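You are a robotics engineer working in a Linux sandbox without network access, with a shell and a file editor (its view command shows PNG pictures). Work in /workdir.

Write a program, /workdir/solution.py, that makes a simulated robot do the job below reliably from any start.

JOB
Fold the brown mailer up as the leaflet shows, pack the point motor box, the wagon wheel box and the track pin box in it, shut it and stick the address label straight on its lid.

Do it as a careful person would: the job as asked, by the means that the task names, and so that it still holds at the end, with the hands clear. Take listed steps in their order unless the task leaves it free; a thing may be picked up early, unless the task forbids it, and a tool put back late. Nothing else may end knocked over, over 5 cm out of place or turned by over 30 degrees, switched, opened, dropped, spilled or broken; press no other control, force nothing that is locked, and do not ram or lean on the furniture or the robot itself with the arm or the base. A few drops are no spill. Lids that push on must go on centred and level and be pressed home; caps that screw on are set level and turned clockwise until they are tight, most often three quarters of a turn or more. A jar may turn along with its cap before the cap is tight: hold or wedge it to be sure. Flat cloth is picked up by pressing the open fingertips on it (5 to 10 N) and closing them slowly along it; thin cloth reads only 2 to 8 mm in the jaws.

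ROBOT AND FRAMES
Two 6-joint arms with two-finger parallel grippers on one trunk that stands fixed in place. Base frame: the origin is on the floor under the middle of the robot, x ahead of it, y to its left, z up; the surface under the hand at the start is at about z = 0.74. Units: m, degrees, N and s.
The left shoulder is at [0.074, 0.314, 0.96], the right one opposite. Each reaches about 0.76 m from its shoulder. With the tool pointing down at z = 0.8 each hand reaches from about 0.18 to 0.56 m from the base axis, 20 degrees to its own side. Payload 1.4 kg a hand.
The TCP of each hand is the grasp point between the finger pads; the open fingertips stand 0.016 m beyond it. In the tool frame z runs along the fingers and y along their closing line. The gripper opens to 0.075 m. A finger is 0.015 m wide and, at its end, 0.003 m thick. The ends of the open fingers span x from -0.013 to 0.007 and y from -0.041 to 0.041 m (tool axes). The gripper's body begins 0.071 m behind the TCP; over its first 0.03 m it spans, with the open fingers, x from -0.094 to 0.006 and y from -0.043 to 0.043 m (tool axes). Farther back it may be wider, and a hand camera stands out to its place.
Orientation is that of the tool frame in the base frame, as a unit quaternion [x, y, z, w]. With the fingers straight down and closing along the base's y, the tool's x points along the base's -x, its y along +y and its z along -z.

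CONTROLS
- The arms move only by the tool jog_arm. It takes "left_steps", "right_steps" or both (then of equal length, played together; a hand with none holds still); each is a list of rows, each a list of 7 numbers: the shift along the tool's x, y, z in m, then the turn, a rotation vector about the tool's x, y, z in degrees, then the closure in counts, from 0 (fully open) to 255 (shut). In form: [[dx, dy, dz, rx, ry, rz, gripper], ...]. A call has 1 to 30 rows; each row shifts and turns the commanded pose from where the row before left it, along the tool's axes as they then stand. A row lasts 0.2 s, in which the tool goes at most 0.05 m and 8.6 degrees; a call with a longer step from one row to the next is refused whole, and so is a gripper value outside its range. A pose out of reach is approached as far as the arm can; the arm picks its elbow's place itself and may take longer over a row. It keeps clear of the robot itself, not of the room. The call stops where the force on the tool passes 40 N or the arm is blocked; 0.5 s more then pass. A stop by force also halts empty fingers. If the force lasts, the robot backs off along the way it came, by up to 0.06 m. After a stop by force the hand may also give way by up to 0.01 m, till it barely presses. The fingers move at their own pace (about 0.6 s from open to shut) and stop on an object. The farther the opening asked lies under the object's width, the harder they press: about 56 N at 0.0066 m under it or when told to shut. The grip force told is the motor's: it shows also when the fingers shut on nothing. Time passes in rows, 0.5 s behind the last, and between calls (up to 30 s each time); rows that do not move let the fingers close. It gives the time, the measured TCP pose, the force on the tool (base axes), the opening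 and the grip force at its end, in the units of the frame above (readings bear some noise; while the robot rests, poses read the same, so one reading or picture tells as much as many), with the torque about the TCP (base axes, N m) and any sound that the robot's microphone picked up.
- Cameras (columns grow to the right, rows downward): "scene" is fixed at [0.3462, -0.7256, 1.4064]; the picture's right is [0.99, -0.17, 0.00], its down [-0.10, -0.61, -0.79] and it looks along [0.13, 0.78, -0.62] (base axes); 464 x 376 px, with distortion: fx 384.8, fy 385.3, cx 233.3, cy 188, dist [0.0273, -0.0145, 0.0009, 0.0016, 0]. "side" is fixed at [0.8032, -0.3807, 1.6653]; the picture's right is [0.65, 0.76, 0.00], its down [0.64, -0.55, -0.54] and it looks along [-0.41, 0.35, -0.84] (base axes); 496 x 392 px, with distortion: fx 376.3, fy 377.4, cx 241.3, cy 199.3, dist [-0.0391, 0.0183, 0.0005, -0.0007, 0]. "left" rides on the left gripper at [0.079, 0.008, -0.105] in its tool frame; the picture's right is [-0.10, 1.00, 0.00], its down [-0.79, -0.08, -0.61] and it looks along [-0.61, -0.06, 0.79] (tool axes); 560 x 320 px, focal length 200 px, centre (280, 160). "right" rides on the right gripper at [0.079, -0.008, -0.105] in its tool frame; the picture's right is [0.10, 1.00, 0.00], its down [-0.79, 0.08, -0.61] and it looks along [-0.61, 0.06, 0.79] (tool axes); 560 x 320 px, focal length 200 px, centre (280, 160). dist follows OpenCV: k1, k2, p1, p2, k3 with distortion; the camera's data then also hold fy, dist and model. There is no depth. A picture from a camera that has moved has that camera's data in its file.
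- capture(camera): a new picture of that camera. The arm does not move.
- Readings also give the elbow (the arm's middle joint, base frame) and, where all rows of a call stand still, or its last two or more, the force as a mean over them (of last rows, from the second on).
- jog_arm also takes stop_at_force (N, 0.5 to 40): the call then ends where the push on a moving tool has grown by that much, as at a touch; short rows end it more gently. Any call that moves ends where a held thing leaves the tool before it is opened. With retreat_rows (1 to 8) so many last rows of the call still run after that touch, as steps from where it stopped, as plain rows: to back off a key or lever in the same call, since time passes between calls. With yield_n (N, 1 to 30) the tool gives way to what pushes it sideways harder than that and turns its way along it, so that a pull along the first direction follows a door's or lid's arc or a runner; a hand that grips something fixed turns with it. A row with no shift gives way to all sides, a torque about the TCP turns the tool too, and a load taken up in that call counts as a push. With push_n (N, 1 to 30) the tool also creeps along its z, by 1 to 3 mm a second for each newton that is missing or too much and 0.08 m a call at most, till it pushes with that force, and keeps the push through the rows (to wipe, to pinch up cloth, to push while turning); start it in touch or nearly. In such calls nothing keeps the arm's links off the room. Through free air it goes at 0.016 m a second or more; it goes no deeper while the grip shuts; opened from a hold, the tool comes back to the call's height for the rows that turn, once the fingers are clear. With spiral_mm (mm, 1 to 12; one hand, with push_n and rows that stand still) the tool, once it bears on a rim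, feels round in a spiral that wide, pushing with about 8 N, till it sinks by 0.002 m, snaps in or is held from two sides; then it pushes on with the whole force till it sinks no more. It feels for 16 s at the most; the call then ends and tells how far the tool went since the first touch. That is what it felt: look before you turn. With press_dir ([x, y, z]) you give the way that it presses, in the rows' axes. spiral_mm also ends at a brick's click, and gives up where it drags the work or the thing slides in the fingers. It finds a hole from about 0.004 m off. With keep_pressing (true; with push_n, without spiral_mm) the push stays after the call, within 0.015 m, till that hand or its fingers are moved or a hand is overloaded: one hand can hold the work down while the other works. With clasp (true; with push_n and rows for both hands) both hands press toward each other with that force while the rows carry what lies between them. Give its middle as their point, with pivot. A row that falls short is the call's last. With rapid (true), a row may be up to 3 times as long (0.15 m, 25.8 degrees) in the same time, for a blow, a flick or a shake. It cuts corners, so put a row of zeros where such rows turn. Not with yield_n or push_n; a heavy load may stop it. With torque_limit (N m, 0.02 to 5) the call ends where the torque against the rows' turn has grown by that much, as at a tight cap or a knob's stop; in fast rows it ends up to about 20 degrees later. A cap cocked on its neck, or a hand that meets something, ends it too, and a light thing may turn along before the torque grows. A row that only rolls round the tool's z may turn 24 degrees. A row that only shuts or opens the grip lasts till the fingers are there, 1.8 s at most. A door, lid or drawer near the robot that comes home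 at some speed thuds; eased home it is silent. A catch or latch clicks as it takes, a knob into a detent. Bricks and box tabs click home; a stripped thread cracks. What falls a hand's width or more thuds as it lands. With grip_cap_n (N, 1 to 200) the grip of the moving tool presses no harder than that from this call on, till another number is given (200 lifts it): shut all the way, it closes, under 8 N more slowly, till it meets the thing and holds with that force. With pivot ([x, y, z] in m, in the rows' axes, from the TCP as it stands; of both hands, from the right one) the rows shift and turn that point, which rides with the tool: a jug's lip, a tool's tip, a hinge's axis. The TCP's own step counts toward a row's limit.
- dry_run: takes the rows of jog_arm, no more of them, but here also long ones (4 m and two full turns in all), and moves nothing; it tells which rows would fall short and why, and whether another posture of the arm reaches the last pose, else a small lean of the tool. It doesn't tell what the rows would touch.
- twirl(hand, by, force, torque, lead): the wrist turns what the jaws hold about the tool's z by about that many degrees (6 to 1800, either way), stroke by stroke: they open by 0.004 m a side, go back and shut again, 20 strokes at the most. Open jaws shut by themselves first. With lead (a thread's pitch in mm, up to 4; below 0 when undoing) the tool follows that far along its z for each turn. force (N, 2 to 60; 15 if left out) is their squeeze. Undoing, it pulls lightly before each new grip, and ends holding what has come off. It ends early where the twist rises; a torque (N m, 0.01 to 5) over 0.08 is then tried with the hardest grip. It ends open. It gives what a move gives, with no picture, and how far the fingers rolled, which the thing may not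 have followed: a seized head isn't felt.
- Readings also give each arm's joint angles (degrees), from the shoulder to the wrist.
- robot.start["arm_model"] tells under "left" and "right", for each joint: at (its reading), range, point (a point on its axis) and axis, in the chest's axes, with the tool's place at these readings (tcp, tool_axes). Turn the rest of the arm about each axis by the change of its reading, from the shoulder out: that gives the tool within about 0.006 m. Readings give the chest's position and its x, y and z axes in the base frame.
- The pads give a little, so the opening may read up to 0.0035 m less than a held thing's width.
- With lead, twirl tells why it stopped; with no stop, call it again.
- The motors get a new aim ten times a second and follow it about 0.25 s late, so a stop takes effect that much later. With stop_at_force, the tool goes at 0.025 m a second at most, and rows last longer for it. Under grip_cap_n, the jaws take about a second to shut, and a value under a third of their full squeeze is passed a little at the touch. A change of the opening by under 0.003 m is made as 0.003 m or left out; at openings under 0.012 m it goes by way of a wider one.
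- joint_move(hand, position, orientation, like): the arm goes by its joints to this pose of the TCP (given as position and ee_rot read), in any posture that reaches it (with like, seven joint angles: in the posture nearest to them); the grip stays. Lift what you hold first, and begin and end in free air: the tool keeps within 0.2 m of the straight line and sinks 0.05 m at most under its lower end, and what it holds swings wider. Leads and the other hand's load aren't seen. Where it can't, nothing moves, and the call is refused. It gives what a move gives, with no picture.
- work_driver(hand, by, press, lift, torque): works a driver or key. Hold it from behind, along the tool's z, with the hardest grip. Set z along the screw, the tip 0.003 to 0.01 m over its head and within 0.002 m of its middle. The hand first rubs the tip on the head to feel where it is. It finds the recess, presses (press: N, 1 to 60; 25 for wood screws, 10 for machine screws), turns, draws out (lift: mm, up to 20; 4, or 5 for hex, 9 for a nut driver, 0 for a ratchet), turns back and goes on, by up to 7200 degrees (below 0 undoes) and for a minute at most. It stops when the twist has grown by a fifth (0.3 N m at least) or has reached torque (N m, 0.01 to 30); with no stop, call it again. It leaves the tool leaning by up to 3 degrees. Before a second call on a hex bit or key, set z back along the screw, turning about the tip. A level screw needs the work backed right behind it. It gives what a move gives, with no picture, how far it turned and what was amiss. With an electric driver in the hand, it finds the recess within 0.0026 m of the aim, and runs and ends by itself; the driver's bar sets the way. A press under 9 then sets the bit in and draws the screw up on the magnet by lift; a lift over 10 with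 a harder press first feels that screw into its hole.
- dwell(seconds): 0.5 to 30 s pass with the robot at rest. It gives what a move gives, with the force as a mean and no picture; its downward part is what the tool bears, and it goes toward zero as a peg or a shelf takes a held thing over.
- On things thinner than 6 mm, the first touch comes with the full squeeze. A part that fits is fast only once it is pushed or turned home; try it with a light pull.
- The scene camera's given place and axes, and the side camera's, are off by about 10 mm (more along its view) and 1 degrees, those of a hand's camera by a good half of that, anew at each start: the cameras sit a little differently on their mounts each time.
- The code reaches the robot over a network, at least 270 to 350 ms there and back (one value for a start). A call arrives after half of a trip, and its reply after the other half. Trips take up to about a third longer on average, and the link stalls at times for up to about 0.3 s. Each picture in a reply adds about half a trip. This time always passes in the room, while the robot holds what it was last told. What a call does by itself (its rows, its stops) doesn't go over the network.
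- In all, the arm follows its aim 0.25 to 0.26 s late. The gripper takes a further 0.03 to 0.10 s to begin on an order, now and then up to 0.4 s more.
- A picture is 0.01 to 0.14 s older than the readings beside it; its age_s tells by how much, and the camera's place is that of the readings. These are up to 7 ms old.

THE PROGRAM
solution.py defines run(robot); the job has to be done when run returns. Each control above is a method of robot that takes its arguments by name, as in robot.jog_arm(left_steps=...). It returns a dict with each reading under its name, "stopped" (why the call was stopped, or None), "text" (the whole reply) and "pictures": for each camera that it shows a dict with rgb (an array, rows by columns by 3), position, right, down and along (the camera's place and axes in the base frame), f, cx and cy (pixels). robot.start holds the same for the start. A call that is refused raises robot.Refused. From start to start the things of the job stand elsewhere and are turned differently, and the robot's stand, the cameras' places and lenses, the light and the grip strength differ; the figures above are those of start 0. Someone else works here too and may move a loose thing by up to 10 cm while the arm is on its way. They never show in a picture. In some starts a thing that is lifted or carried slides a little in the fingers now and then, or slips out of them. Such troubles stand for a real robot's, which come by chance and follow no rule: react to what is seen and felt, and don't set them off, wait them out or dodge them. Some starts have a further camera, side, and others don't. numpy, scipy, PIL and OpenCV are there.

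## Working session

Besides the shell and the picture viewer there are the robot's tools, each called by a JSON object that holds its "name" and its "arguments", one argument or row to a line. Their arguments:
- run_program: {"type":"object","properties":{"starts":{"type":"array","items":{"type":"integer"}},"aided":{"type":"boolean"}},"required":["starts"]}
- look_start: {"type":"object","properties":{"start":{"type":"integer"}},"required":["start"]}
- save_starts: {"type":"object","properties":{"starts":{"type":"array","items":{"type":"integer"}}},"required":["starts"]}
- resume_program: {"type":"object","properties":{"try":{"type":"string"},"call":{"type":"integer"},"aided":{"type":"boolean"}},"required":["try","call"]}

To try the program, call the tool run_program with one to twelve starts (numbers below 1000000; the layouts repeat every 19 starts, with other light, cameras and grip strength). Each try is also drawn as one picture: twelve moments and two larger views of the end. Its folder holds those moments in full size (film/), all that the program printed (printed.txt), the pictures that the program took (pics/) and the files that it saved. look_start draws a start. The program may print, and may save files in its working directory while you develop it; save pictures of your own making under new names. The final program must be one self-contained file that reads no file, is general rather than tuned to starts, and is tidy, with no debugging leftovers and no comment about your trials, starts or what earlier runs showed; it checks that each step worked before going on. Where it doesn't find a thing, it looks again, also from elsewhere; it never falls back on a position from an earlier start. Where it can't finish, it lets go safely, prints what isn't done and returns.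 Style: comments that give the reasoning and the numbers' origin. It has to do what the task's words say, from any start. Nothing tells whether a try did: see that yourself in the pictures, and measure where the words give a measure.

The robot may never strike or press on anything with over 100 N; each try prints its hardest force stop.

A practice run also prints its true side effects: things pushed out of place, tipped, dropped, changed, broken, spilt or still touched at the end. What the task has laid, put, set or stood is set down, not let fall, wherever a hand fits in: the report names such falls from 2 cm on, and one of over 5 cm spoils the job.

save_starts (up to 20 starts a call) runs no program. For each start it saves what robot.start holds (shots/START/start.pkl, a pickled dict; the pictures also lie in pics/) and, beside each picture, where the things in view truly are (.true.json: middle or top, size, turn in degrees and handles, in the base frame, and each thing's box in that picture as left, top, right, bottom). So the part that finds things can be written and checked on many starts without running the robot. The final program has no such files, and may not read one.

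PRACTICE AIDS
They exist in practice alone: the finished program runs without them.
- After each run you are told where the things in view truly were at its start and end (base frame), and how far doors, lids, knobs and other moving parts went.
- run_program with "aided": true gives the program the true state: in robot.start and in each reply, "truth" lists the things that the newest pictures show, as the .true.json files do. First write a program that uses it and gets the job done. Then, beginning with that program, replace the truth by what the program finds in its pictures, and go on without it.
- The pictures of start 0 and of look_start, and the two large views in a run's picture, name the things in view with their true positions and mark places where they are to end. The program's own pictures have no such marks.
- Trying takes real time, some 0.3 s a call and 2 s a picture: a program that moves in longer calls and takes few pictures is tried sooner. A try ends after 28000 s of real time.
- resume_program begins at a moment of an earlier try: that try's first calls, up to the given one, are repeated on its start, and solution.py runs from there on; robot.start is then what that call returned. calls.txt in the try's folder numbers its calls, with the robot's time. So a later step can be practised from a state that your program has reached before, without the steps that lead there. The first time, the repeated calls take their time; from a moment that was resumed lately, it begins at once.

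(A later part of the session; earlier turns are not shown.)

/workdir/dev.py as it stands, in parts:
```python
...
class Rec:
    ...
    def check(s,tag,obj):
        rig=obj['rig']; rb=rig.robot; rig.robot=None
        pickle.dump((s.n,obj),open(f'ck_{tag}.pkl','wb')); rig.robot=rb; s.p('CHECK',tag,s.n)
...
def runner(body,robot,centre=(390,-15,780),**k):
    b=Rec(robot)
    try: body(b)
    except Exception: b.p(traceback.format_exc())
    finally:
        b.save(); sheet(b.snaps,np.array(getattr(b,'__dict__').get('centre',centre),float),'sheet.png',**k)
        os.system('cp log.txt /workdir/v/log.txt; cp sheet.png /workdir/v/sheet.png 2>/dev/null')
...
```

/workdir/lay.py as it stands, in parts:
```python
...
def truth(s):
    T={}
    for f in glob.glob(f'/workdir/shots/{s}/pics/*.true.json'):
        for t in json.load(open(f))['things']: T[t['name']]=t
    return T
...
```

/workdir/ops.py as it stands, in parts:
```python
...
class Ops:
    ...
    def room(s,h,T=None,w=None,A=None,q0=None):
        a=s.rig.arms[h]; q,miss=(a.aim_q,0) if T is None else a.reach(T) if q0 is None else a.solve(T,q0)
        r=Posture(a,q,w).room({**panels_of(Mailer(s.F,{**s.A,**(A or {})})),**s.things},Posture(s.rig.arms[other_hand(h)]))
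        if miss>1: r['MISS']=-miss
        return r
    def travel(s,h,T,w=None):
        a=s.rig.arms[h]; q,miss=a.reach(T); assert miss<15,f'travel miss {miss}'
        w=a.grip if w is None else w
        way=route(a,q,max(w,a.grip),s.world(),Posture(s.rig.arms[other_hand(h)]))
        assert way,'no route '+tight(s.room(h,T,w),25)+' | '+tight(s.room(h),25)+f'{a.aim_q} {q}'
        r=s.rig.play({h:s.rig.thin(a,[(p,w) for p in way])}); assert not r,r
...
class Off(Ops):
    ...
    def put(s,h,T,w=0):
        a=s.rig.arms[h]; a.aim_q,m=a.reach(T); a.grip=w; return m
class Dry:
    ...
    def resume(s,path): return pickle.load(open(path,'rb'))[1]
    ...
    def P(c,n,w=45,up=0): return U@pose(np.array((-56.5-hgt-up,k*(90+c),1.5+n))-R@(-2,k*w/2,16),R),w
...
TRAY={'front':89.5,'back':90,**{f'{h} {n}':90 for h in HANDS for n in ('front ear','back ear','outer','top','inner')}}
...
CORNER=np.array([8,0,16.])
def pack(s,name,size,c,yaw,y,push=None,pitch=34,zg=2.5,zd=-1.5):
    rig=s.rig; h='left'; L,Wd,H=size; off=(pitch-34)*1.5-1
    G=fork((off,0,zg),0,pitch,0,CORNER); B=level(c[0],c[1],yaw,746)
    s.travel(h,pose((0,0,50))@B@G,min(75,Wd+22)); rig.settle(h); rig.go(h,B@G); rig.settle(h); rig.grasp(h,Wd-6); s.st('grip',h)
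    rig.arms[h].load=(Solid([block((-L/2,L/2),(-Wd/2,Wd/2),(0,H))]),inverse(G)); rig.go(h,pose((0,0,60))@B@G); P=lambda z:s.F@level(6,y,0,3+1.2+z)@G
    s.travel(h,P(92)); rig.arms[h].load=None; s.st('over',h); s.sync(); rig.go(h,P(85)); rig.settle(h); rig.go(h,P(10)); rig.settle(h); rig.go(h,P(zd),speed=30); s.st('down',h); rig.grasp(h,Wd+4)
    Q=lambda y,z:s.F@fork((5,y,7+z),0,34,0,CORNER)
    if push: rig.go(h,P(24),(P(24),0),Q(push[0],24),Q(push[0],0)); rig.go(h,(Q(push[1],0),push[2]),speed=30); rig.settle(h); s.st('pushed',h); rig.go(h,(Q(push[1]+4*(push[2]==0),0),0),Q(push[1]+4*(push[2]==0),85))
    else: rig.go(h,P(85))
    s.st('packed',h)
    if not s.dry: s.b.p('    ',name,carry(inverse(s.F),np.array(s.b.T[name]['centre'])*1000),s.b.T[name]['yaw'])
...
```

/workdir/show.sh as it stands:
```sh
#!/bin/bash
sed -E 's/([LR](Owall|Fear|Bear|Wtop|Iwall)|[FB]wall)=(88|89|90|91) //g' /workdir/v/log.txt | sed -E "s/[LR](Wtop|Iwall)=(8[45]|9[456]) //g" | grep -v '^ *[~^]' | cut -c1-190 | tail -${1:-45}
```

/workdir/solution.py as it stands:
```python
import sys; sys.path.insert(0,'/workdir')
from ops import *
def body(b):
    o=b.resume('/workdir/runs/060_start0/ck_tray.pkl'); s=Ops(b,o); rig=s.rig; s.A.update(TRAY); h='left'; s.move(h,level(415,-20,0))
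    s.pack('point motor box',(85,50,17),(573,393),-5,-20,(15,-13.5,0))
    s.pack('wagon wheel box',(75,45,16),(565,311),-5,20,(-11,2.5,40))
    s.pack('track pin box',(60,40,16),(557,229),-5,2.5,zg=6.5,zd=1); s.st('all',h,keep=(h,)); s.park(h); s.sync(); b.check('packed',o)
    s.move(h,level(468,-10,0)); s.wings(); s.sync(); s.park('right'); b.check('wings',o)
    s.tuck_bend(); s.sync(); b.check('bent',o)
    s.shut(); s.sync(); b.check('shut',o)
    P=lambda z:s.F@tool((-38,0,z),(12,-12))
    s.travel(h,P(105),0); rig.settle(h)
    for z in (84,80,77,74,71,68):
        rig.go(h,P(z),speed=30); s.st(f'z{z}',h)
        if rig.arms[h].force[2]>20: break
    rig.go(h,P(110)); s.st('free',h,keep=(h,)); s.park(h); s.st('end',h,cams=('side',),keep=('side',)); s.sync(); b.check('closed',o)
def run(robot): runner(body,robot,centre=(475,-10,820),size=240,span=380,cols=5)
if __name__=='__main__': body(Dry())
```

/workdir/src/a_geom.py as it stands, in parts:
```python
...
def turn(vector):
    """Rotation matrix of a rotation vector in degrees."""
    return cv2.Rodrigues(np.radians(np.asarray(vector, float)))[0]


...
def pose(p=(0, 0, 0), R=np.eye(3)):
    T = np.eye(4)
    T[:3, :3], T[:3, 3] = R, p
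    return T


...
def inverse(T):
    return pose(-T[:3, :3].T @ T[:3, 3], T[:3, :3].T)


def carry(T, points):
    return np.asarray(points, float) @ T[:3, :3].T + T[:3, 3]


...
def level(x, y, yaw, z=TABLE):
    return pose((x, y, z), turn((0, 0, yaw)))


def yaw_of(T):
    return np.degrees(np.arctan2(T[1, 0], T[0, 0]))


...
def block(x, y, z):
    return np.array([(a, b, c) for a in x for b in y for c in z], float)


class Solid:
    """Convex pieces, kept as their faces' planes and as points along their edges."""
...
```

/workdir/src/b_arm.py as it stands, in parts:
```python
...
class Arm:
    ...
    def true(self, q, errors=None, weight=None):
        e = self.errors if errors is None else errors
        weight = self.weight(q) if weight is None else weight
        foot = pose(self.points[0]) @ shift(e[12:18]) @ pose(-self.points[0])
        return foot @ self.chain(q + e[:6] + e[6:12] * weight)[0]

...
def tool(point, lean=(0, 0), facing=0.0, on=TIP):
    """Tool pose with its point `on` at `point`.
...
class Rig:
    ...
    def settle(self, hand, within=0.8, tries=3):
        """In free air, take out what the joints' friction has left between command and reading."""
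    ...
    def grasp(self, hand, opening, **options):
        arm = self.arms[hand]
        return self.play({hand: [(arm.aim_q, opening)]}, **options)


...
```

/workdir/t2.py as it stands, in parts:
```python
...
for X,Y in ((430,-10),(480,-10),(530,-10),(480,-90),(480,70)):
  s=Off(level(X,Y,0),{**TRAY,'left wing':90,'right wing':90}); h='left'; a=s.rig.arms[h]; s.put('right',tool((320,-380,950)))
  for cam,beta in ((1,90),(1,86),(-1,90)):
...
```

```bash
cd /workdir; ./show.sh 70 | cut -c1-150
```

```text
[501] moved [-13.1  92.6  94.5] [ 1.5 -0.9 -1. ] w22 M=[421, -19, 741],0,t0
[511] grip [152.7 418.5  11.4] [-1.1  0.2  2.2] w49 M=[421, -19, 741],0,t0
[514] over [  9.8 -20.3  97.7] [-0.7  1.5  0.6] w49 M=[421, -19, 741],0,t0
[521] down [  9.  -19.8   8.7] [ 0.2 -0.6  0.2] w49 M=[421, -19, 741],0,t0
[528] pushed [  8.9 -13.7   9.1] [0.9 0.6 0.8] w0 M=[421, -19, 741],0,t0
[530] packed [ 7.6 -9.4 90.7] [-0.1 -0.4 -0.1] w0 M=[421, -19, 741],0,t0
     point motor box [  7.  -39.9  11. ] -1.0
[537] grip [145.2 336.   11.5] [-0.2  0.3  0.7] w44 M=[421, -19, 741],0,t0
[540] over [ 8.7 21.3 99.9] [-2.   1.2 -0.2] w44 M=[421, -19, 741],0,t0
[548] down [ 9.1 20.   7.2] [-1.4  0.   1.6] w44 M=[421, -19, 741],0,t0
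[555] pushed [8.5 3.9 9.5] [-1.1  0.7  0.6] w40 M=[421, -19, 741],0,t0
[557] packed [ 9.5  4.1 92.9] [ 1.2 -0.4 -0.8] w0 M=[421, -19, 741],0,t0
     wagon wheel box [11.2 53.2 11. ] -6.0
[565] grip [137.9 253.4  14.8] [-0.4  0.1  0.3] w38 M=[421, -19, 741],0,t0
[568] over [  8.9   2.7 102.8] [-1.3  0.5 -1.2] w38 M=[421, -19, 741],0,t0
[578] down [ 8.9  3.1 15.8] [-0.9 -0.2  0.7] w38 M=[421, -19, 741],0,t0
[581] packed [10.3  2.1 96.4] [-0.2 -1.1 -0.7] w44 M=[421, -19, 741],0,t0
     track pin box [ 8.2  5.1 11. ] -1.0
[582] all [10.3  2.1 96.4] [-0.2 -1.1 -0.7] w44 M=[421, -19, 741],0,t0
CHECK packed 583
[596] moved [-12.5  89.7  92.9] [ 0.3  0.4 -1.8] w22 M=[470, -10, 741],1,t0
[608] gripped [ 55.  123.1 136.4] [ 1.7 -0.1  0.4] w2 M=[470, -10, 742],1,t0
[611] pre [  1.3 124.3 105.8] [-2.   0.1  4.5] w2 LLwing=-2 lid=60 RLwing=-2 M=[472, -9, 742],1,t1
[614] pre [ 44.  124.6 135.3] [-2.1  1.7 -0.3] w2 lid=13 M=[466, -9, 746],1,t4
[617] wings [  3.6  84.  129.7] [-1.3  2.  -0.1] w2 LLwing=90 lid=12 RLwing=90 M=[466, -5, 746],1,t3
[620] lid28 [-10.1  84.2 111.8] [0.4 0.7 0.4] w2 LLwing=91 lid=28 RLwing=90 M=[471, -5, 743],1,t1
[624] lid46 [-18.1  83.5  90.6] [1.1 0.6 0.3] w2 LLwing=89 lid=43 Tflap=-4 RLwing=91 M=[471, -7, 742],2,t0
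[627] open [-18.9  82.2  90. ] [-0.1  0.4  1. ] w24 LLwing=88 lid=38 Tflap=-1 RLwing=88 M=[471, -7, 742],2,t0
[631] free [-62.3  80.1  99.8] [ 1.1 -0.6 -1.1] w24 LLwing=88 lid=38 Tflap=-1 RLwing=88 M=[471, -7, 742],2,t0
CHECK wings 632
[641] stop [ 39.8 -31.6 102. ] [ 0.8  0.3 -0.1] w0 LLwing=88 lid=38 RLwing=88 M=[471, -7, 742],2,t0
[649] grip [-50.   62.4 184.2] [-0.3  0.6  0.4] w2 LLwing=88 lid=42 Tflap=10 RLwing=88 M=[473, -6, 744],0,t1
[652] 70 [-62.   62.4 140.3] [-1.9  0.8 -0.9] w2 LLwing=88 lid=47 Tflap=57 RLwing=88 M=[479, -11, 745],-1,t3
[655] bent [-49.9  62.8 122.6] [-0.1  0.6 -0.5] w2 LLwing=88 lid=47 Tflap=85 RLwing=88 M=[479, -11, 744],-1,t3
[662] free [-59.8 101.5 152.7] [-0.3 -0.4  0.2] w25 LLwing=88 lid=43 Tflap=44 RLwing=88 M=[469, -12, 742],0,t0
CHECK bent 662
[671] stop [ 60.  -22.   63.4] [-1.8 -0.9 -0.7] w0 LLwing=88 lid=43 Tflap=44 RLwing=88 M=[468, -12, 742],-1,t0
    x -1.7 [ 1.6 -1.7  0.1]
    x -1.6 [ 1.2 -0.9  1. ]
[680] 80 [-27.3  16.3 132.7] [-3.6  1.4  0.3] w66 LLwing=88 lid=46 Tflap=72 RLwing=88 M=[469, -12, 742],0,t0
    x 0.8 [ 9.9 -3.5  5.4]
    x 2.9 [ 6.5 -3.8  1.3]
[685] 108 [-22.3  18.8 121. ] [-4.7  2.5  0.8] w53 LLwing=88 lid=52 Tflap=95 RLwing=88 M=[475, -11, 742],-3,t0
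    x 3.3 [ 6.5 -3.4  6.2]
    x 3.3 [ 2.2 -2.9  1.9]
[690] 120 [-16.2  17.6 118. ] [-4.9  3.2  0.9] w46 LLwing=88 lid=50 Tflap=115 RLwing=88 M=[476, -11, 742],-3,t0
    x 2.6 [-4.  -0.4 -1.4]
    x 1.9 [-2.8  0.5 -1.1]
[695] in [-25.6  15.  101. ] [ 0.8 -1.3  0.2] w47 LLwing=89 lid=58 Tflap=117 RLwing=89 M=[474, -11, 741],-3,t0
[699] off [-39.9  14.9 107.2] [0.1 0.5 1.4] w75 LLwing=89 lid=56 Tflap=108 RLwing=89 M=[474, -11, 741],-3,t0
[702] shut [-45.1  12.9  86.1] [-2.6  1.6  7.6] w75 LLwing=89 lid=79 Tflap=99 RLwing=89 M=[474, -11, 741],-3,t0
[704] pressed [-45.   12.9  85. ] [-4.9  3.6 14.5] w75 LLwing=89 lid=80 Tflap=98 RLwing=89 M=[474, -11, 741],-3,t0
[707] free [-53.7  17.9 125. ] [-0.2 -1.1 -1.1] w75 LLwing=89 lid=79 Tflap=99 RLwing=89 M=[473, -10, 741],-3,t0
CHECK shut 707
[713] z84 [-39.9  -1.   92.5] [ 0.3  1.7 13.8] w0 LLwing=89 lid=80 Tflap=98 RLwing=89 M=[473, -10, 741],-3,t0
[715] z80 [-40.1  -1.1  91.3] [-1.1  3.7 17.8] w0 LLwing=89 lid=80 Tflap=98 RLwing=89 M=[473, -10, 741],-3,t0
[717] z77 [-40.3  -1.5  90.9] [-0.9  5.  19.6] w0 LLwing=89 lid=80 Tflap=98 RLwing=89 M=[473, -10, 741],-3,t0
[719] z74 [-40.4  -1.1  90.2] [-3.1  5.3 24.3] w0 LLwing=89 lid=80 Tflap=98 RLwing=89 M=[473, -10, 741],-3,t0
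[721] free [-38.8   0.3 109.5] [-0.8  0.7 -0.1] w0 LLwing=89 lid=80 Tflap=98 RLwing=89 M=[473, -10, 741],-3,t0
[723] end [-177.1  378.3  211.8] [1.7 0.2 0.7] w0 LLwing=89 Tflap=98 RLwing=89 M=[473, -10, 741],-3,t0
CHECK closed 723
```

```bash
cd /workdir; cat t15.py; python3 - <<'E'
import pickle,numpy as np
from dev import *
for r in ('066','067','069'):
    L=pickle.load(open(f'runs/{r}_start0/log.pkl','rb')); last={}
    for i,(n,k,rep) in enumerate(L):
        if n!='capture': continue
        T={t['name']:t for t in rep.get('truth',[])}
        if 'brown mailer' not in T: continue
        m=T['brown mailer']; F=level(m['centre'][0]*1000,m['centre'][1]*1000,m['yaw']+90)
        for nme in T:
            if nme.endswith(' box'): last[nme]=(i,carry(inverse(F),np.array(T[nme]['centre'])*1000),T[nme]['yaw']-m['yaw']-90,T[nme]['size'],T[nme].get('tilt'))
    print(r,len(L)); [print('  ',k,*v) for k,v in last.items()]
    del L
E
```

```text
from ops import *
for r in ('066','067','068'):
  L=pickle.load(open(f'runs/{r}_start0/log.pkl','rb'))
  for name in ('point motor box','wagon wheel box','track pin box'):
    last=None; out=[]
    for i,(n,k,rep) in enumerate(L):
        T={t['name']:t for t in rep.get('truth',[])} if n=='capture' else {}
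        if name in T and 'brown mailer' in T:
            m=T['brown mailer']; t=T[name]; F=level(m['centre'][0]*1000,m['centre'][1]*1000,m['yaw']+90)
            o=np.r_[np.round(carry(inverse(F),np.array(t['centre'])*1000))[:2],t['yaw']-m['yaw']-90].astype(int)
            if (last is None or abs(o-last).max()>1) and abs(o[1])<100: out.append(f'{i}:{o}'); last=o
    print(r,name[:5],' '.join(out))
for n,k,rep in L[:4]:
    for t in rep.get('truth',[]):
        if 'wing' in t['name'] or 'tuck' in t['name'] or t['name'].endswith('lid'): print({a:b for a,b in t.items() if a in('name','centre','pivot','now','handles')})
    if 'truth' in rep and n=='capture': break
066 46
   wagon wheel box 45 [10.2 54.6 11. ] -8.0 [0.075, 0.045, 0.016] 0
   point motor box 37 [  5.8 -53.8  11. ] -3.0 [0.085, 0.05, 0.017] 0
   track pin box 37 [ 8.8  3.5 11. ] -3.0 [0.06, 0.04, 0.016] 0
067 211
   point motor box 210 [  7.5 -47.7  11. ] 4.0 [0.085, 0.05, 0.017] 0
   wagon wheel box 210 [14.8 61.9 11. ] 0.0 [0.075, 0.045, 0.016] 0
   track pin box 202 [ 4.2 12.3 11. ] -3.0 [0.06, 0.04, 0.016] 0
069 236
   point motor box 235 [  2. -58.  11.] -1.0 [0.085, 0.05, 0.017] 0
   wagon wheel box 235 [11.2 54.7 11. ] -9.0 [0.075, 0.045, 0.016] 0
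   track pin box 211 [ 4.8  4.3 11. ] -3.0 [0.06, 0.04, 0.016] 0
```

View /workdir/v/sheet.png

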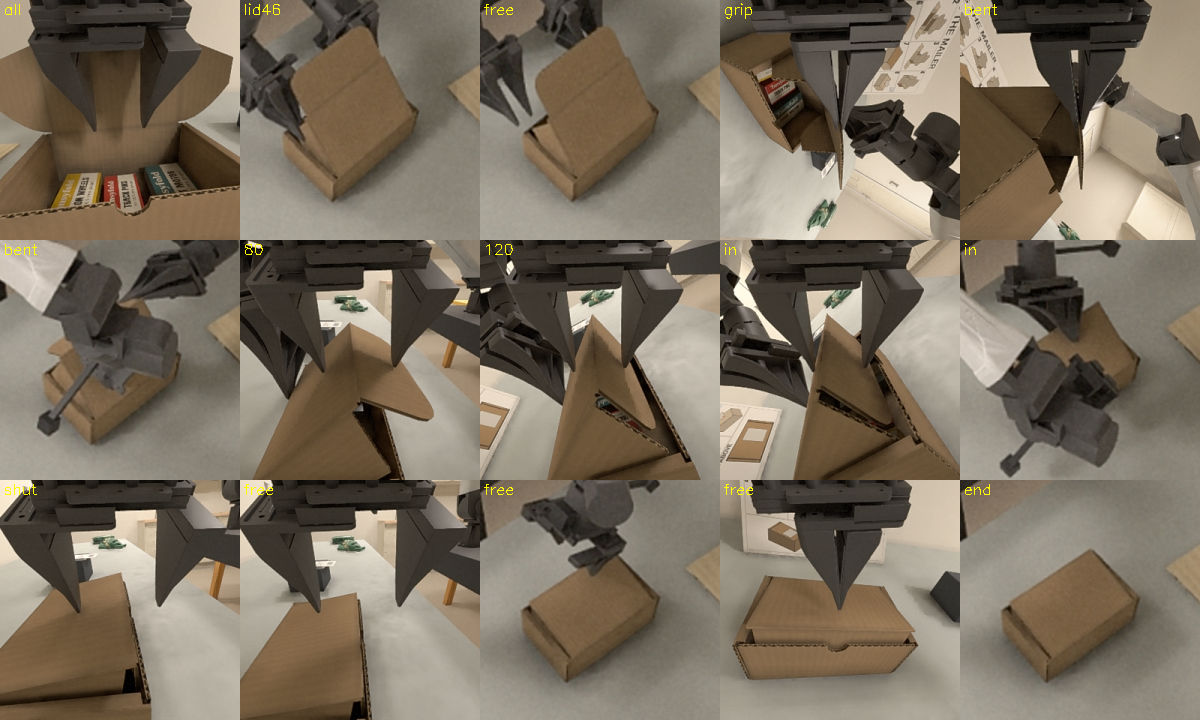

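```bash
cd /workdir; python3 - <<'E'
import json,glob
f=sorted(glob.glob('shots/0/pics/*scene*.true.json'))[0]
d=json.load(open(f)); print([k for k in d])
for t in d['things']:
    if 'now' not in t: print({k:v for k,v in t.items() if k!='box'})
print([t for t in d['things'] if 'now' in t][0])
E
ls runs/069_start0 runs/069_start0/film | head -40
```

```text
['time_s', 'things']
{'name': 'brown mailer', 'centre': [0.381, -0.015, 0.741], 'size': [0.186, 0.113, 0.003], 'yaw': -89.0, 'tilt': 0, 'foot_top_z': [0.74, 0.743]}
{'name': 'point motor box', 'centre': [0.573, 0.393, 0.754], 'size': [0.085, 0.05, 0.017], 'yaw': -5.0, 'tilt': 0, 'foot_top_z': [0.746, 0.763]}
{'name': 'brown mailer inside', 'top': [0.385, -0.015, 0.743], 'size': [0.142, 0.086], 'yaw': -89.0}
{'name': 'wagon wheel box', 'centre': [0.565, 0.311, 0.754], 'size': [0.075, 0.045, 0.016], 'yaw': -5.0, 'tilt': 0, 'foot_top_z': [0.746, 0.762]}
{'name': 'track pin box', 'centre': [0.557, 0.229, 0.754], 'size': [0.06, 0.04, 0.016], 'yaw': -5.0, 'tilt': 0, 'foot_top_z': [0.746, 0.762]}
{'name': 'address label', 'centre': [0.507, -0.368, 0.815], 'size': [0.06, 0.08, 0.0], 'yaw': -97.0, 'tilt': 0, 'foot_top_z': [0.814, 0.816]}
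{'name': 'brown mailer right front ear', 'centre': [0.291, -0.131, 0.741], 'handles': [[0.295, -0.151, 0.741]], 'moves': 'turns', 'axis': [-1.0, -0.01, 0.0], 'pivot': [0.288, -0.106, 0.741], 'now': -0.0, 'shut_open': [90.0, 0.0], 'box': [148, 252, 179, 274]}
runs/069_start0:
calls.txt
ck_bent.pkl
ck_closed.pkl
ck_packed.pkl
ck_shut.pkl
ck_wings.pkl
film
film.png
log.pkl
log.txt
pics
printed.txt
sheet.png
solution.py

runs/069_start0/film:
00_730s.png
01_730s.png
02_730s.png
03_769s.png
04_810s.png
05_854s.png
06_854s.png
07_900s.png
08_948s.png
09_999s.png
10_999s.png
11_1044s.png
```

```bash
cd /workdir
python3 - <<'E'
p='ops.py'; s=open(p).read()
s=s.replace("pitch=34,zg=2.5,zd=-1.5):","pitch=34,zg=2.5,zd=-1.5,base=3):").replace("s.F@level(6,y,0,3+1.2+z)@G","s.F@level(6,y,0,base+1.2+z)@G")
s=s.replace("s.travel(h,P(92));","s.travel(h,P(95-base));").replace("rig.go(h,P(85)); rig.settle(h); rig.go(h,P(10))","rig.go(h,P(88-base)); rig.settle(h); rig.go(h,P(10))").replace("    else: rig.go(h,P(85))","    else: rig.grasp(h,Wd+12); rig.go(h,P(88-base))")
open(p,'w').write(s)
s=open('solution.py').read()
s=s.replace("-5,-20,(15,-13.5,0))","-5,0)").replace("-5,20,(-11,2.5,40))","-5,0,base=20)").replace("-5,2.5,zg=6.5,zd=1)","-5,0,base=36)")
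open('solution.py','w').write(s)
E
python3 solution.py | head -14
```

```text
moved f:left top=-5 f:left inner=-5 f:left outer=-5 f:left front ear=-5 f:front=-4
grip 
over f:lid=7
down f:floor=2 f:lid=8 f:tuck=8
packed f:floor=2
grip 
over 
down 
packed 
grip 
over 
down 
packed 
all 
```

{"name": "resume_program", "arguments": {
  "try": "060_start0",
  "call": 488,
  "aided": true
}}

```text
start 0: the program ran to its end; ended at 1030 s after 227 calls; force stops 0; side effects: none; picture: runs/070_start0/film.png
truly, at the start (base frame, m): brown mailer middle [0.381, -0.015, 0.741], turned -89.0 degrees; point motor box middle [0.573, 0.393, 0.754], turned -5.0 degrees; brown mailer inside top [0.385, -0.015, 0.743], turned -89.0 degrees; wagon wheel box middle [0.565, 0.311, 0.754], turned -5.0 degrees; track pin box middle [0.557, 0.229, 0.754], turned -5.0 degrees; address label middle [0.507, -0.368, 0.815], turned -97.0 degrees; brown mailer right front ear middle [0.291, -0.131, 0.741], turned to -0.0 degrees (shut 90.0, open 0.0); brown mailer front wall middle [0.288, -0.016, 0.741], turned to 0.0 degrees (shut 90.0, open 0.0); brown mailer right outer wall middle [0.382, -0.145, 0.741], turned to -0.0 degrees (shut 90.0, open 0.0); brown mailer right wall top middle [0.383, -0.185, 0.741], turned to 0.0 degrees (shut 90.0, open 0.0); brown mailer right inner wall middle [0.383, -0.224, 0.741], turned to 0.0 degrees (shut 90.0, open 0.0); brown mailer right back ear middle [0.474, -0.13, 0.741], turned to 0.0 degrees (shut 90.0, open 0.0); brown mailer back wall middle [0.474, -0.014, 0.741], turned to -0.0 degrees (shut 90.0, open 0.0); brown mailer left front ear middle [0.288, 0.099, 0.741], turned to -0.0 degrees (shut 90.0, open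 0.0); brown mailer left outer wall middle [0.38, 0.115, 0.741], turned to -0.0 degrees (shut 90.0, open 0.0); brown mailer left back ear middle [0.472, 0.101, 0.741], turned to 0.0 degrees (shut 90.0, open 0.0)
truly, at the end (base frame, m): address label middle [0.507, -0.368, 0.815], turned -97.0 degrees; label feeder middle [0.55, -0.373, 0.777], turned -97.0 degrees; order board middle [0.566, 0.313, 0.743], turned -5.0 degrees; brown mailer right wall top middle [0.467, -0.105, 0.814], turned to 94.5 degrees (shut 90.0, open 0.0); brown mailer right outer wall middle [0.467, -0.108, 0.778], turned to 89.7 degrees (shut 90.0, open 0.0); brown mailer right inner wall middle [0.467, -0.101, 0.778], turned to 85.0 degrees (shut 90.0, open 0.0); brown mailer right lid wing middle [0.469, -0.097, 0.785], turned to 89.2 degrees (shut 90.0, open 0.0); brown mailer left wall top middle [0.481, 0.075, 0.814], turned to 94.7 degrees (shut 90.0, open 0.0); brown mailer left outer wall middle [0.481, 0.078, 0.778], turned to 89.7 degrees (shut 90.0, open 0.0); brown mailer left inner wall middle [0.48, 0.071, 0.778], turned to 84.7 degrees (shut 90.0, open 0.0); brown mailer left lid wing middle [0.482, 0.067, 0.785], turned to 89.2 degrees (shut 90.0, open 0.0); brown mailer lid middle [0.474, -0.015, 0.812], turned to 91.4 degrees (shut 90.0, open 0.0); brown mailer front wall middle [0.417, -0.011, 0.778], turned to 89.3 degrees (shut 90.0, open 0.0); brown mailer tuck flap middle [0.42, -0.011, 0.777], turned to 88.3 degrees (shut 90.0, open 0.0); brown mailer back wall middle [0.529, -0.019, 0.778], turned to 91.0 degrees (shut 90.0, open 0.0)
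truly, parts that move: brown mailer right front ear turns from 90 (shut) to 0 (open) degrees: -0 at the start, -0 to 89.5 on the way, 89.5 at the end; brown mailer front wall turns from 90 (shut) to 0 (open) degrees: 0 at the start, 0 to 89.6 on the way, 89.3 at the end; brown mailer right outer wall turns from 90 (shut) to 0 (open) degrees: -0 at the start, -0 to 89.7 on the way, 89.7 at the end; brown mailer right wall top turns from 90 (shut) to 0 (open) degrees: 0 at the start, 0 to 95.8 on the way, 94.5 at the end; brown mailer right inner wall turns from 90 (shut) to 0 (open) degrees: 0 at the start, 0 to 91.1 on the way, 85 at the end; brown mailer right back ear turns from 90 (shut) to 0 (open) degrees: 0 at the start, 0 to 89.5 on the way, 89.5 at the end; brown mailer back wall turns from 90 (shut) to 0 (open) degrees: -0 at the start, -0 to 91.1 on the way, 91 at the end; brown mailer left front ear turns from 90 (shut) to 0 (open) degrees: -0 at the start, -0 to 89.7 on the way, 89.5 at the end
```

```bash
cd /workdir; ./show.sh 70 | cut -c1-150 | grep -v '^    x' | tail -52 | awk 'NR<12 || NR>30'
```

```text
[509] grip [154.8 419.8  11.7] [-1.2 -0.1  1.4] w49 M=[419, -21, 741],0,t0
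[512] over [ 3.5  0.5 98.2] [-1.   2.1  0.2] w49 M=[419, -21, 741],0,t0
[520] down [10.3 -0.6 11. ] [0.7 0.7 0.5] w49 M=[419, -21, 741],0,t0
[524] packed [ 9.2  0.6 93. ] [-0.1  0.2 -0.6] w62 M=[419, -21, 741],0,t0
     point motor box [10.2  3.2 11. ] -1.0
[534] grip [147.5 338.3  11.5] [-0.4 -0.1  1.6] w44 M=[419, -21, 741],0,t0
[537] over [ 6.2  0.6 99.5] [-1.4  1.  -0.3] w44 M=[419, -21, 741],0,t0
[547] down [ 8.6 -0.3 27.1] [0.3 0.2 0.7] w44 M=[419, -21, 741],0,t0
[551] packed [ 8.5 -1.5 92.8] [ 1.5 -1.2 -0.8] w57 M=[419, -21, 741],0,t0
     wagon wheel box [ 8.2  2.1 28. ] -1.0
[559] grip [140.8 255.6  10.7] [-0.2 -0.1  0.8] w38 M=[419, -21, 741],0,t0
[643] bent [-49.3  63.1 124.7] [0.7 0.  0.1] w2 LLwing=88 lid=45 Tflap=86 RLwing=88 M=[482, -16, 747],-3,t5
[650] free [-60.2 101.1 155.9] [-0.9  0.6 -0.5] w25 LLwing=88 lid=41 Tflap=45 RLwing=88 M=[469, -16, 742],-2,t0
CHECK bent 650
[659] stop [ 60.1 -21.8  65.8] [-2.2 -0.3 -0.4] w0 LLwing=88 lid=41 Tflap=45 RLwing=88 M=[469, -16, 742],-2,t0
[668] 80 [-26.2  16.  132.9] [-4.6  1.7  0.9] w66 LLwing=88 lid=46 Tflap=72 RLwing=88 M=[470, -16, 742],-2,t0
[673] 108 [-19.5  17.5 121.7] [-5.6  3.3  1.6] w53 LLwing=88 lid=50 Tflap=100 RLwing=88 M=[474, -16, 742],-4,t0
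[678] 120 [-18.3  17.4 118.2] [-4.6  3.3  1. ] w46 LLwing=88 lid=51 Tflap=113 RLwing=88 M=[475, -16, 742],-4,t0
[683] in [-25.7  15.  100.9] [ 0.3 -1.4  1.7] w46 LLwing=89 lid=58 Tflap=116 RLwing=89 M=[474, -15, 742],-4,t0
[687] off [-40.3  13.2 107.7] [0.6 1.6 1.3] w74 LLwing=89 lid=57 Tflap=108 RLwing=89 M=[474, -15, 741],-4,t0
[690] shut [-45.7  11.6  83.4] [-0.2  0.3  3.1] w75 LLwing=89 lid=83 Tflap=96 RLwing=89 M=[474, -15, 741],-4,t0
[692] pressed [-45.6  11.7  79.8] [ 0.4 -0.9  3.2] w74 LLwing=89 lid=86 Tflap=93 RLwing=89 M=[474, -15, 741],-4,t0
[695] free [-53.8  16.3 125.5] [ 0.6 -0.6 -0.2] w74 LLwing=89 lid=86 Tflap=93 RLwing=89 M=[474, -15, 741],-4,t0
CHECK shut 695
[701] z84 [-38.7   0.4  85.5] [0.6 0.4 0.6] w0 LLwing=89 lid=86 Tflap=93 RLwing=89 M=[474, -15, 741],-4,t0
[703] z80 [-39.3   0.   80.8] [-1.9  2.5  1.4] w0 LLwing=89 lid=88 Tflap=92 RLwing=89 M=[474, -15, 741],-4,t0
[705] z77 [-39.1   0.3  79.6] [ 0.6 -0.2  2.7] w0 LLwing=89 lid=88 Tflap=91 RLwing=89 M=[474, -15, 741],-4,t0
[707] z74 [-38.9   0.8  77.1] [-1.2  1.   2.8] w0 LLwing=89 lid=90 Tflap=90 RLwing=89 M=[474, -15, 741],-4,t0
[709] z71 [-38.8   0.9  74.3] [ 0.2 -0.1  4.6] w0 LLwing=89 lid=91 Tflap=88 RLwing=89 M=[474, -15, 741],-4,t0
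[711] z68 [-39.7  -0.2  73.2] [-0.1  1.1 10.1] w0 LLwing=89 lid=91 Tflap=88 RLwing=89 M=[474, -15, 741],-4,t0
[713] free [-39.   -0.2 107. ] [ 0.5 -0.8 -1.6] w0 LLwing=89 lid=91 Tflap=88 RLwing=89 M=[474, -15, 741],-4,t0
[715] end [-183.5  381.8  209.3] [ 0.3 -0.1 -0.1] w0 LLwing=89 lid=91 RLwing=89 M=[474, -15, 741],-4,t0
CHECK closed 715
```

```bash
cd /workdir; python3 - <<'E'
import pickle
from dev import *
L=pickle.load(open('runs/068_start0/log.pkl','rb'))
ims=[r['pictures']['right'] for n,k,r in L if n=='capture' and k['camera']=='right'][-3:]
print([t for n,k,r in L if n=='capture' for t in r['truth'] if 'label' in t['name']][-2:])
t=[cv2.resize(np.array(i['rgb'],np.uint8)[::-1,::-1][:,100:460],None,fx=1.6,fy=1.6,interpolation=cv2.INTER_CUBIC) for i in ims]
cv2.imwrite('v/a.png',np.hstack(t)[...,::-1])
E
```

```text
[{'name': 'address label', 'centre': [0.507, -0.368, 0.815], 'size': [0.06, 0.08, 0.0], 'yaw': -97.0, 'tilt': 0, 'foot_top_z': [0.814, 0.816]}, {'name': 'label feeder', 'centre': [0.55, -0.373, 0.777], 'size': [0.12, 0.118, 0.075], 'yaw': -97.0, 'tilt': 0, 'foot_top_z': [0.74, 0.815]}]
```

View /workdir/v/a.png

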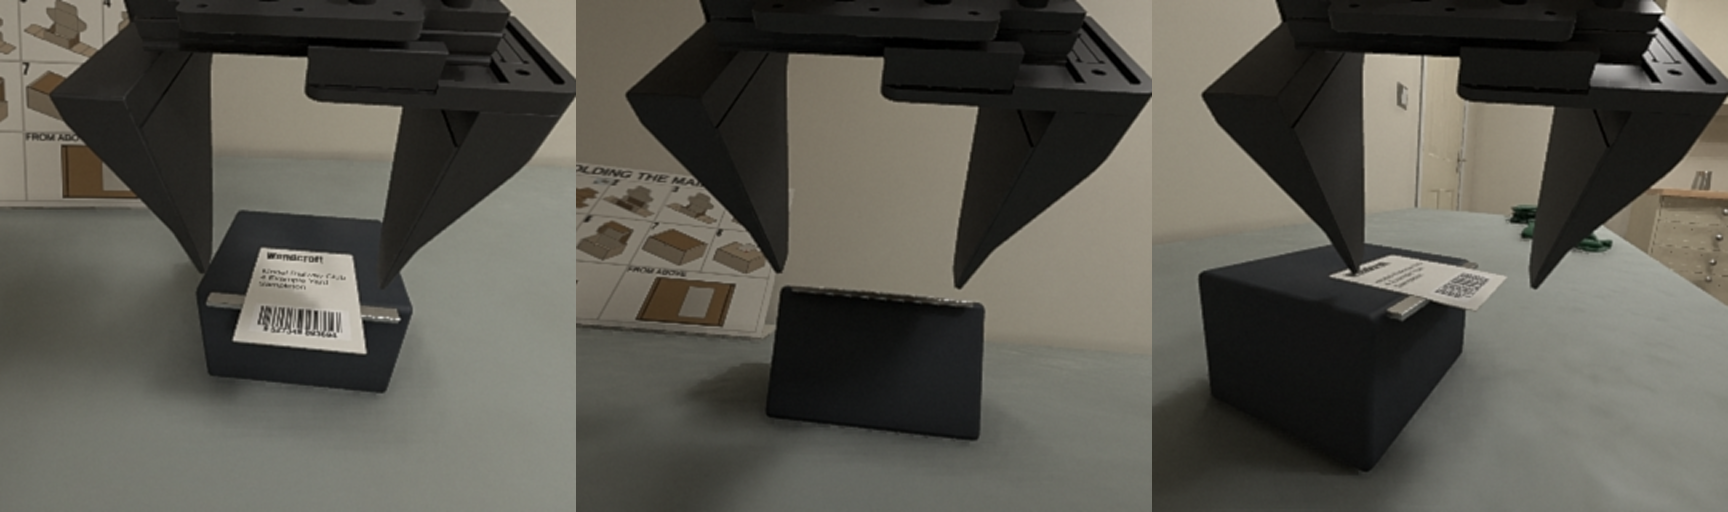

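```bash
cd /workdir; cat lay.py | head -20; cat >> ops.py <<'E'
def label_key(L,x,dive,cam,y=0,z=0,skew=0,on=TIP):
    R=turn((0,dive,0))@turn((0,0,skew))@np.array([(0,cam,0),(0,0,cam),(1,0,0)],float).T
    return L@pose(np.array((x,y,z))-R@on,R)
FEEDER=Solid([block((-14,102),(-60,60),(-75,0))])
E
cat > t16.py <<'E'
from ops import *
from lay import truth
s=Off(level(470,-10,0),{**TRAY,'lid':90,'tuck':90,'left wing':90,'right wing':90}); s.put('left',tool((320,380,950)))
for n in range(19):
    t=truth(n); t=t['address label'] if isinstance(t,dict) else [x for x in t if x['name']=='address label'][0]
    L=level(t['centre'][0]*1000,t['centre'][1]*1000,t['yaw']+90,815); s.things={'feeder':(FEEDER,L)}; out=[]
    for dive in (15,25,35,45,55):
        o=[]
        for cam in (1,-1):
            r={}
            for T in (label_key(L,-28,dive,cam),label_key(L,-55,dive,cam,z=10)):
                for k,v in s.room('right',T,16).items(): r[k]=min(v,r.get(k,99))
            o.append('  X' if 'MISS' in r else '%3.0f'%min(r['stand'],r['table'],99))
        out.append('/'.join(o))
    print(n,np.round(L[:2,3]),round(yaw_of(L)),' | '.join(out))
s.things={}
for X,Y,yaw in ((470,-10,0),(470,-10,20),(470,-60,20),(500,-60,30)):
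    s.F=level(X,Y,yaw); L=s.F@level(0,-22,0,77); out=[]
    for dive in (15,25,35,45,55):
        o=[]
        for cam in (1,-1):
            r=s.room('right',label_key(L,-28,dive,cam,z=4),4); o.append('  X' if 'MISS' in r else '%3.0f'%min(r['stand'],r['table'],99))
        out.append('/'.join(o))
    print(X,Y,yaw,' | '.join(out))
E
python3 t16.py
```

```text
from dev import *
import json
def truth(s):
    T={}
    for f in glob.glob(f'/workdir/shots/{s}/pics/*.true.json'):
        for t in json.load(open(f))['things']: T[t['name']]=t
    return T
if __name__=='__main__':
  for s in range(19):
    T=truth(s); m=T['brown mailer']; F=level(m['centre'][0]*1000,m['centre'][1]*1000,m['yaw']+90)
    st=pickle.load(open(f'shots/{s}/start.pkl','rb'))
    o=f"{s:2d} M({F[0,3]:.0f},{F[1,3]:4.0f},{yaw_of(F):3.0f}) "
    for n in ('point motor box','wagon wheel box','track pin box','address label'):
        if n in T:
            p=carry(inverse(F),np.array(T[n]['centre'])*1000); o+=f"{n[0]}({p[0]:4.0f},{p[1]:4.0f},{wrap(T[n]['yaw']-yaw_of(F),180):3.0f}) "
        else: o+=' '*17
    o+=str(np.round(np.array(st['pictures']['scene']['position'])*1000))+(' side' if 'side' in st['pictures'] else '')
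    print(o)
0 [ 507. -368.] -7   X/  X |   6/  9 |  25/ 44 |  29/ 78 |  33/ 99
1 [ 411. -299.] -23   X/  X |   X/ 11 |   X/ 25 |  31/ 44 |  36/ 60
2 [ 452. -401.] 9 -24/  X |   7/ -0 |  43/ 36 |  45/ 57 |  48/ 77
3 [ 527. -446.] -5  17/  X |  33/ 30 |  53/ 40 |  81/ 43 |  99/ 48
4 [ 530. -363.] 1   X/  X |  33/ 24 |  51/ 47 |  54/ 78 |  58/ 99
5 [ 440. -477.] 32  46/  X |  45/  X |  44/  X |  44/  X |  45/  X
6 [ 375. -424.] 22 -13/  X | -11/  X |   6/  X |  22/  X |  36/  X
7 [ 438. -267.] -30   X/  4 |   X/ 34 |   X/ 39 |   X/ 61 |   X/ 77
8 [ 488. -339.] 4   X/  X |   9/  5 |  27/ 34 |  30/ 68 |  34/ 97
9 [ 418. -453.] 4 -17/  X |  11/-12 |  40/  X |  47/  X |  59/  X
10 [ 527. -417.] 21  46/ 19 |  68/  X |  85/  X |  99/  X |  99/  X
11 [ 382. -382.] -4   X/  X |   X/  X |   4/  X |  28/  X |  47/ 49
12 [ 500. -393.] 23  35/ -4 |  56/  X |  78/  X |  93/  X |  94/  X
13 [ 546. -371.] 0  32/  X |  41/ 26 |  66/ 28 |  69/ 32 |  74/ 37
14 [ 357. -433.] 22 -13/  X | -14/  X |  -3/  X |  11/  X |  27/  X
15 [ 364. -367.] 21 -13/  X | -14/  X |   1/  X |  19/  X |  31/  X
16 [ 400. -355.] -6   X/  X |   X/  X |   X/  X |  33/ 38 |  57/ 59
17 [ 525. -422.] -27   X/ 44 |  25/ 46 |  46/ 50 |  52/ 28 |  58/ 33
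18 [ 415. -319.] -26   X/  X |   X/ 10 |   X/ 27 |  33/ 46 |  38/ 62
470 -10 0  -1/  5 |  16/ 26 |   X/ 54 |   X/ 85 |   X/ 99
470 -10 20   X/  2 |  32/ 18 |  58/ 43 |  84/ 74 |  99/ 82
470 -60 20   X/ -1 |  32/ 13 |  53/ 42 |  80/ 74 |  99/ 82
500 -60 30  59/ 30 |  67/ 39 |  90/ 65 |  99/ 76 |  99/ 77
```

```bash
cd /workdir; cat > solution.py <<'E'
import sys; sys.path.insert(0,'/workdir')
from ops import *
def body(b):
    o=b.resume('/workdir/runs/070_start0/ck_closed.pkl'); s=Ops(b,o); rig=s.rig; s.A.update({'lid':90,'tuck':90})
    h='right'; g='left'; L=level(503,-368,-7,815); s.things['feeder']=(FEEDER,L); cam=-1; d=45
    def st(tag,keep=(h,),cams=(h,'side')):
        s.st(tag,h,cams=cams,keep=keep)
        if not s.dry: t=b.T['address label']; b.p('     label',carry(inverse(s.F),np.array(t['centre'])*1000-(4,0,0)),t['yaw']+90-yaw_of(s.F),t['tilt'],t['size'],t['foot_top_z'])
    K=lambda x,z=0,L=L,d=d:label_key(L,x,d,cam,z=z)
    s.travel(h,K(-55,3),20); rig.settle(h); rig.go(h,K(-50)); rig.settle(h); st('before'); rig.go(h,K(-27),speed=40); rig.settle(h); st('in'); rig.grasp(h,0); st('pinch')
    rig.go(h,K(-32,12),speed=30); st('up12'); rig.go(h,K(-45,35),speed=40); st('up35'); rig.go(h,K(-70,80),speed=60); st('up80',(h,'side')); b.check('label',o)
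    P=s.F@level(0,-22,0,76.5)
    s.travel(h,K(-27,75,P)); rig.settle(h); st('over',(h,'side'))
    for x,z in ((-12,55),(-12,42),(-17,30),(-23,16),(-27,6)):
        rig.go(h,K(x,z,P),speed=40); st(f'z{z}')
    b.check('laid',o)
def run(robot): runner(body,robot,centre=(475,-100,820),size=300,span=400,cols=5)
if __name__=='__main__': body(Dry())
E
python3 solution.py
```

```text
before 
in f:feeder=7
pinch 
up12 
up35 
up80 
over 
z55 
z42 
z30 
z16 
z6 f:lid=6
```

{"name": "resume_program", "arguments": {
  "try": "070_start0",
  "call": 715,
  "aided": true
}}

```text
start 0: the program ran to its end; ended at 1073 s after 48 calls; force stops 1, the hardest at 40 N; side effects: parcel label is still touched; parcel label does not stay where it was left; picture: runs/071_start0/film.png
truly, at the start (base frame, m): brown mailer middle [0.381, -0.015, 0.741], turned -89.0 degrees; point motor box middle [0.573, 0.393, 0.754], turned -5.0 degrees; brown mailer inside top [0.385, -0.015, 0.743], turned -89.0 degrees; wagon wheel box middle [0.565, 0.311, 0.754], turned -5.0 degrees; track pin box middle [0.557, 0.229, 0.754], turned -5.0 degrees; address label middle [0.507, -0.368, 0.815], turned -97.0 degrees; brown mailer right front ear middle [0.291, -0.131, 0.741], turned to -0.0 degrees (shut 90.0, open 0.0); brown mailer front wall middle [0.288, -0.016, 0.741], turned to 0.0 degrees (shut 90.0, open 0.0); brown mailer right outer wall middle [0.382, -0.145, 0.741], turned to -0.0 degrees (shut 90.0, open 0.0); brown mailer right wall top middle [0.383, -0.185, 0.741], turned to 0.0 degrees (shut 90.0, open 0.0); brown mailer right inner wall middle [0.383, -0.224, 0.741], turned to 0.0 degrees (shut 90.0, open 0.0); brown mailer right back ear middle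 [0.474, -0.13, 0.741], turned to 0.0 degrees (shut 90.0, open 0.0); brown mailer back wall middle [0.474, -0.014, 0.741], turned to -0.0 degrees (shut 90.0, open 0.0); brown mailer left front ear middle [0.288, 0.099, 0.741], turned to -0.0 degrees (shut 90.0, open 0.0); brown mailer left outer wall middle [0.38, 0.115, 0.741], turned to -0.0 degrees (shut 90.0, open 0.0); brown mailer left back ear middle [0.472, 0.101, 0.741], turned to 0.0 degrees (shut 90.0, open 0.0)
truly, at the end (base frame, m): brown mailer middle [0.472, -0.015, 0.741], turned -95.0 degrees; point motor box middle [0.48, -0.014, 0.751], turned -9.0 degrees; track pin box middle [0.478, -0.018, 0.784], turned -10.0 degrees; address label middle [0.474, -0.043, 0.823], turned -94.0 degrees; brown mailer lid middle [0.472, -0.015, 0.812], turned to 91.4 degrees (shut 90.0, open 0.0); brown mailer tuck flap middle [0.418, -0.01, 0.777], turned to 88.3 degrees (shut 90.0, open 0.0); brown mailer front wall middle [0.415, -0.01, 0.778], turned to 89.3 degrees (shut 90.0, open 0.0); brown mailer right wall top middle [0.464, -0.104, 0.814], turned to 94.5 degrees (shut 90.0, open 0.0); brown mailer right lid wing middle [0.467, -0.097, 0.785], turned to 89.2 degrees (shut 90.0, open 0.0); brown mailer right front ear middle [0.433, -0.102, 0.777], turned to 89.5 degrees (shut 90.0, open 0.0); brown mailer right inner wall middle [0.465, -0.101, 0.778], turned to 85.0 degrees (shut 90.0, open 0.0); brown mailer right outer wall middle [0.464, -0.108, 0.778], turned to 89.7 degrees (shut 90.0, open 0.0); brown mailer back wall middle [0.527, -0.019, 0.778], turned to 91.0 degrees (shut 90.0, open 0.0); brown mailer right back ear middle [0.495, -0.107, 0.776], turned to 89.5 degrees (shut 90.0, open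 0.0); brown mailer left wall top middle [0.479, 0.075, 0.814], turned to 94.7 degrees (shut 90.0, open 0.0); brown mailer left lid wing middle [0.48, 0.067, 0.785], turned to 89.2 degrees (shut 90.0, open 0.0)
truly, parts that move: brown mailer right front ear turns from 90 (shut) to 0 (open) degrees: -0 at the start, -0 to 89.5 on the way, 89.5 at the end; brown mailer front wall turns from 90 (shut) to 0 (open) degrees: 0 at the start, 0 to 89.6 on the way, 89.3 at the end; brown mailer right outer wall turns from 90 (shut) to 0 (open) degrees: -0 at the start, -0 to 89.7 on the way, 89.7 at the end; brown mailer right wall top turns from 90 (shut) to 0 (open) degrees: 0 at the start, 0 to 95.8 on the way, 94.5 at the end; brown mailer right inner wall turns from 90 (shut) to 0 (open) degrees: 0 at the start, 0 to 91.1 on the way, 85 at the end; brown mailer right back ear turns from 90 (shut) to 0 (open) degrees: 0 at the start, 0 to 89.5 on the way, 89.5 at the end; brown mailer back wall turns from 90 (shut) to 0 (open) degrees: -0 at the start, -0 to 91 on the way, 91 at the end; brown mailer left front ear turns from 90 (shut) to 0 (open) degrees: -0 at the start, -0 to 89.7 on the way, 89.5 at the end
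```

```bash
cd /workdir; ./show.sh 40 | sed -E 's/ (LLwing|RLwing|Tflap|lid)=[0-9]+//g' | cut -c1-150
```

```text
[725] before [  14.5 -343.8   74.7] [-0.3  0.4  0.1] w20 M=[474, -15, 741],-4,t0
     label [  64.2 -345.7   75. ] -1.9 0 [0.06, 0.08, 0.0] [0.814, 0.816]
[730] in [  37.2 -344.8   74.5] [-1.7  0.1  0.9] w20 M=[474, -15, 741],-4,t0
     label [  64.2 -345.7   76. ] -1.9 0 [0.06, 0.08, 0.0] [0.815, 0.817]
   STOP 731 stopped in row 1 (right hand): the force on the tool passed its limit at 40 N (the readings are from after the
[733] pinch [  44.7 -345.1   84.3] [-5.6  1.6  3.7] w0 M=[474, -15, 741],-4,t0
     label [  76.3 -346.6   84. ] -1.9 0 [0.06, 0.08, 0.0] [0.815, 0.834]
[736] up12 [  26.8 -345.8   81.8] [ 0.1 -0.3 -0.2] w0 M=[474, -15, 741],-4,t0
     label [  54.2 -346.6   84. ] -0.9 29 [0.06, 0.08, 0.0] [0.811, 0.837]
[739] up35 [  12.2 -344.9  103.4] [0.7 0.2 0. ] w0 M=[474, -15, 741],-4,t0
     label [  41.3 -347.7   94. ] -0.9 26 [0.06, 0.08, 0.0] [0.815, 0.853]
[742] up80 [ -11.5 -344.3  148.9] [1.7 0.6 0.6] w0 M=[474, -15, 741],-4,t0
     label [  10.1 -347.5  128. ] -0.9 51 [0.06, 0.08, 0.0] [0.837, 0.899]
CHECK label 742
[748] over [-27.9 -21.6 152.2] [ 0.   0.2 -0.4] w0 M=[474, -15, 741],-4,t0
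     label [ -8.6 -24.9 130. ] 1.1 49 [0.06, 0.08, 0.0] [0.84, 0.9]
[751] z55 [-12.7 -22.5 134.2] [-1.2 -0.7  0.1] w0 M=[474, -15, 741],-4,t0
     label [  4.4 -23.7 113. ] 0.1 49 [0.06, 0.08, 0.0] [0.823, 0.882]
[754] z42 [-11.7 -20.9 121.5] [-0.3 -0.5 -0.3] w0 M=[474, -15, 741],-4,t0
     label [  8.4 -23.4 103. ] 0.1 43 [0.06, 0.08, 0.0] [0.815, 0.87]
[757] z30 [-16.3 -22.  110.2] [ 0.  -0.4  0. ] w0 M=[474, -15, 741],-4,t0
     label [  9.5 -25.3  97. ] 1.1 31 [0.06, 0.08, 0.0] [0.815, 0.859]
[760] z16 [-22.6 -21.8  94.8] [0.5 0.  0.7] w0 M=[474, -15, 741],-4,t0
     label [  5.5 -25.6  89. ] 1.1 16 [0.06, 0.08, 0.0] [0.815, 0.843]
[763] z6 [-26.1 -21.3  84.8] [0.4 0.4 0.9] w0 M=[472, -15, 741],-5,t0
     label [  2.5 -24.9  83. ] 1.1 5 [0.06, 0.08, 0.0] [0.814, 0.833]
CHECK laid 763
```

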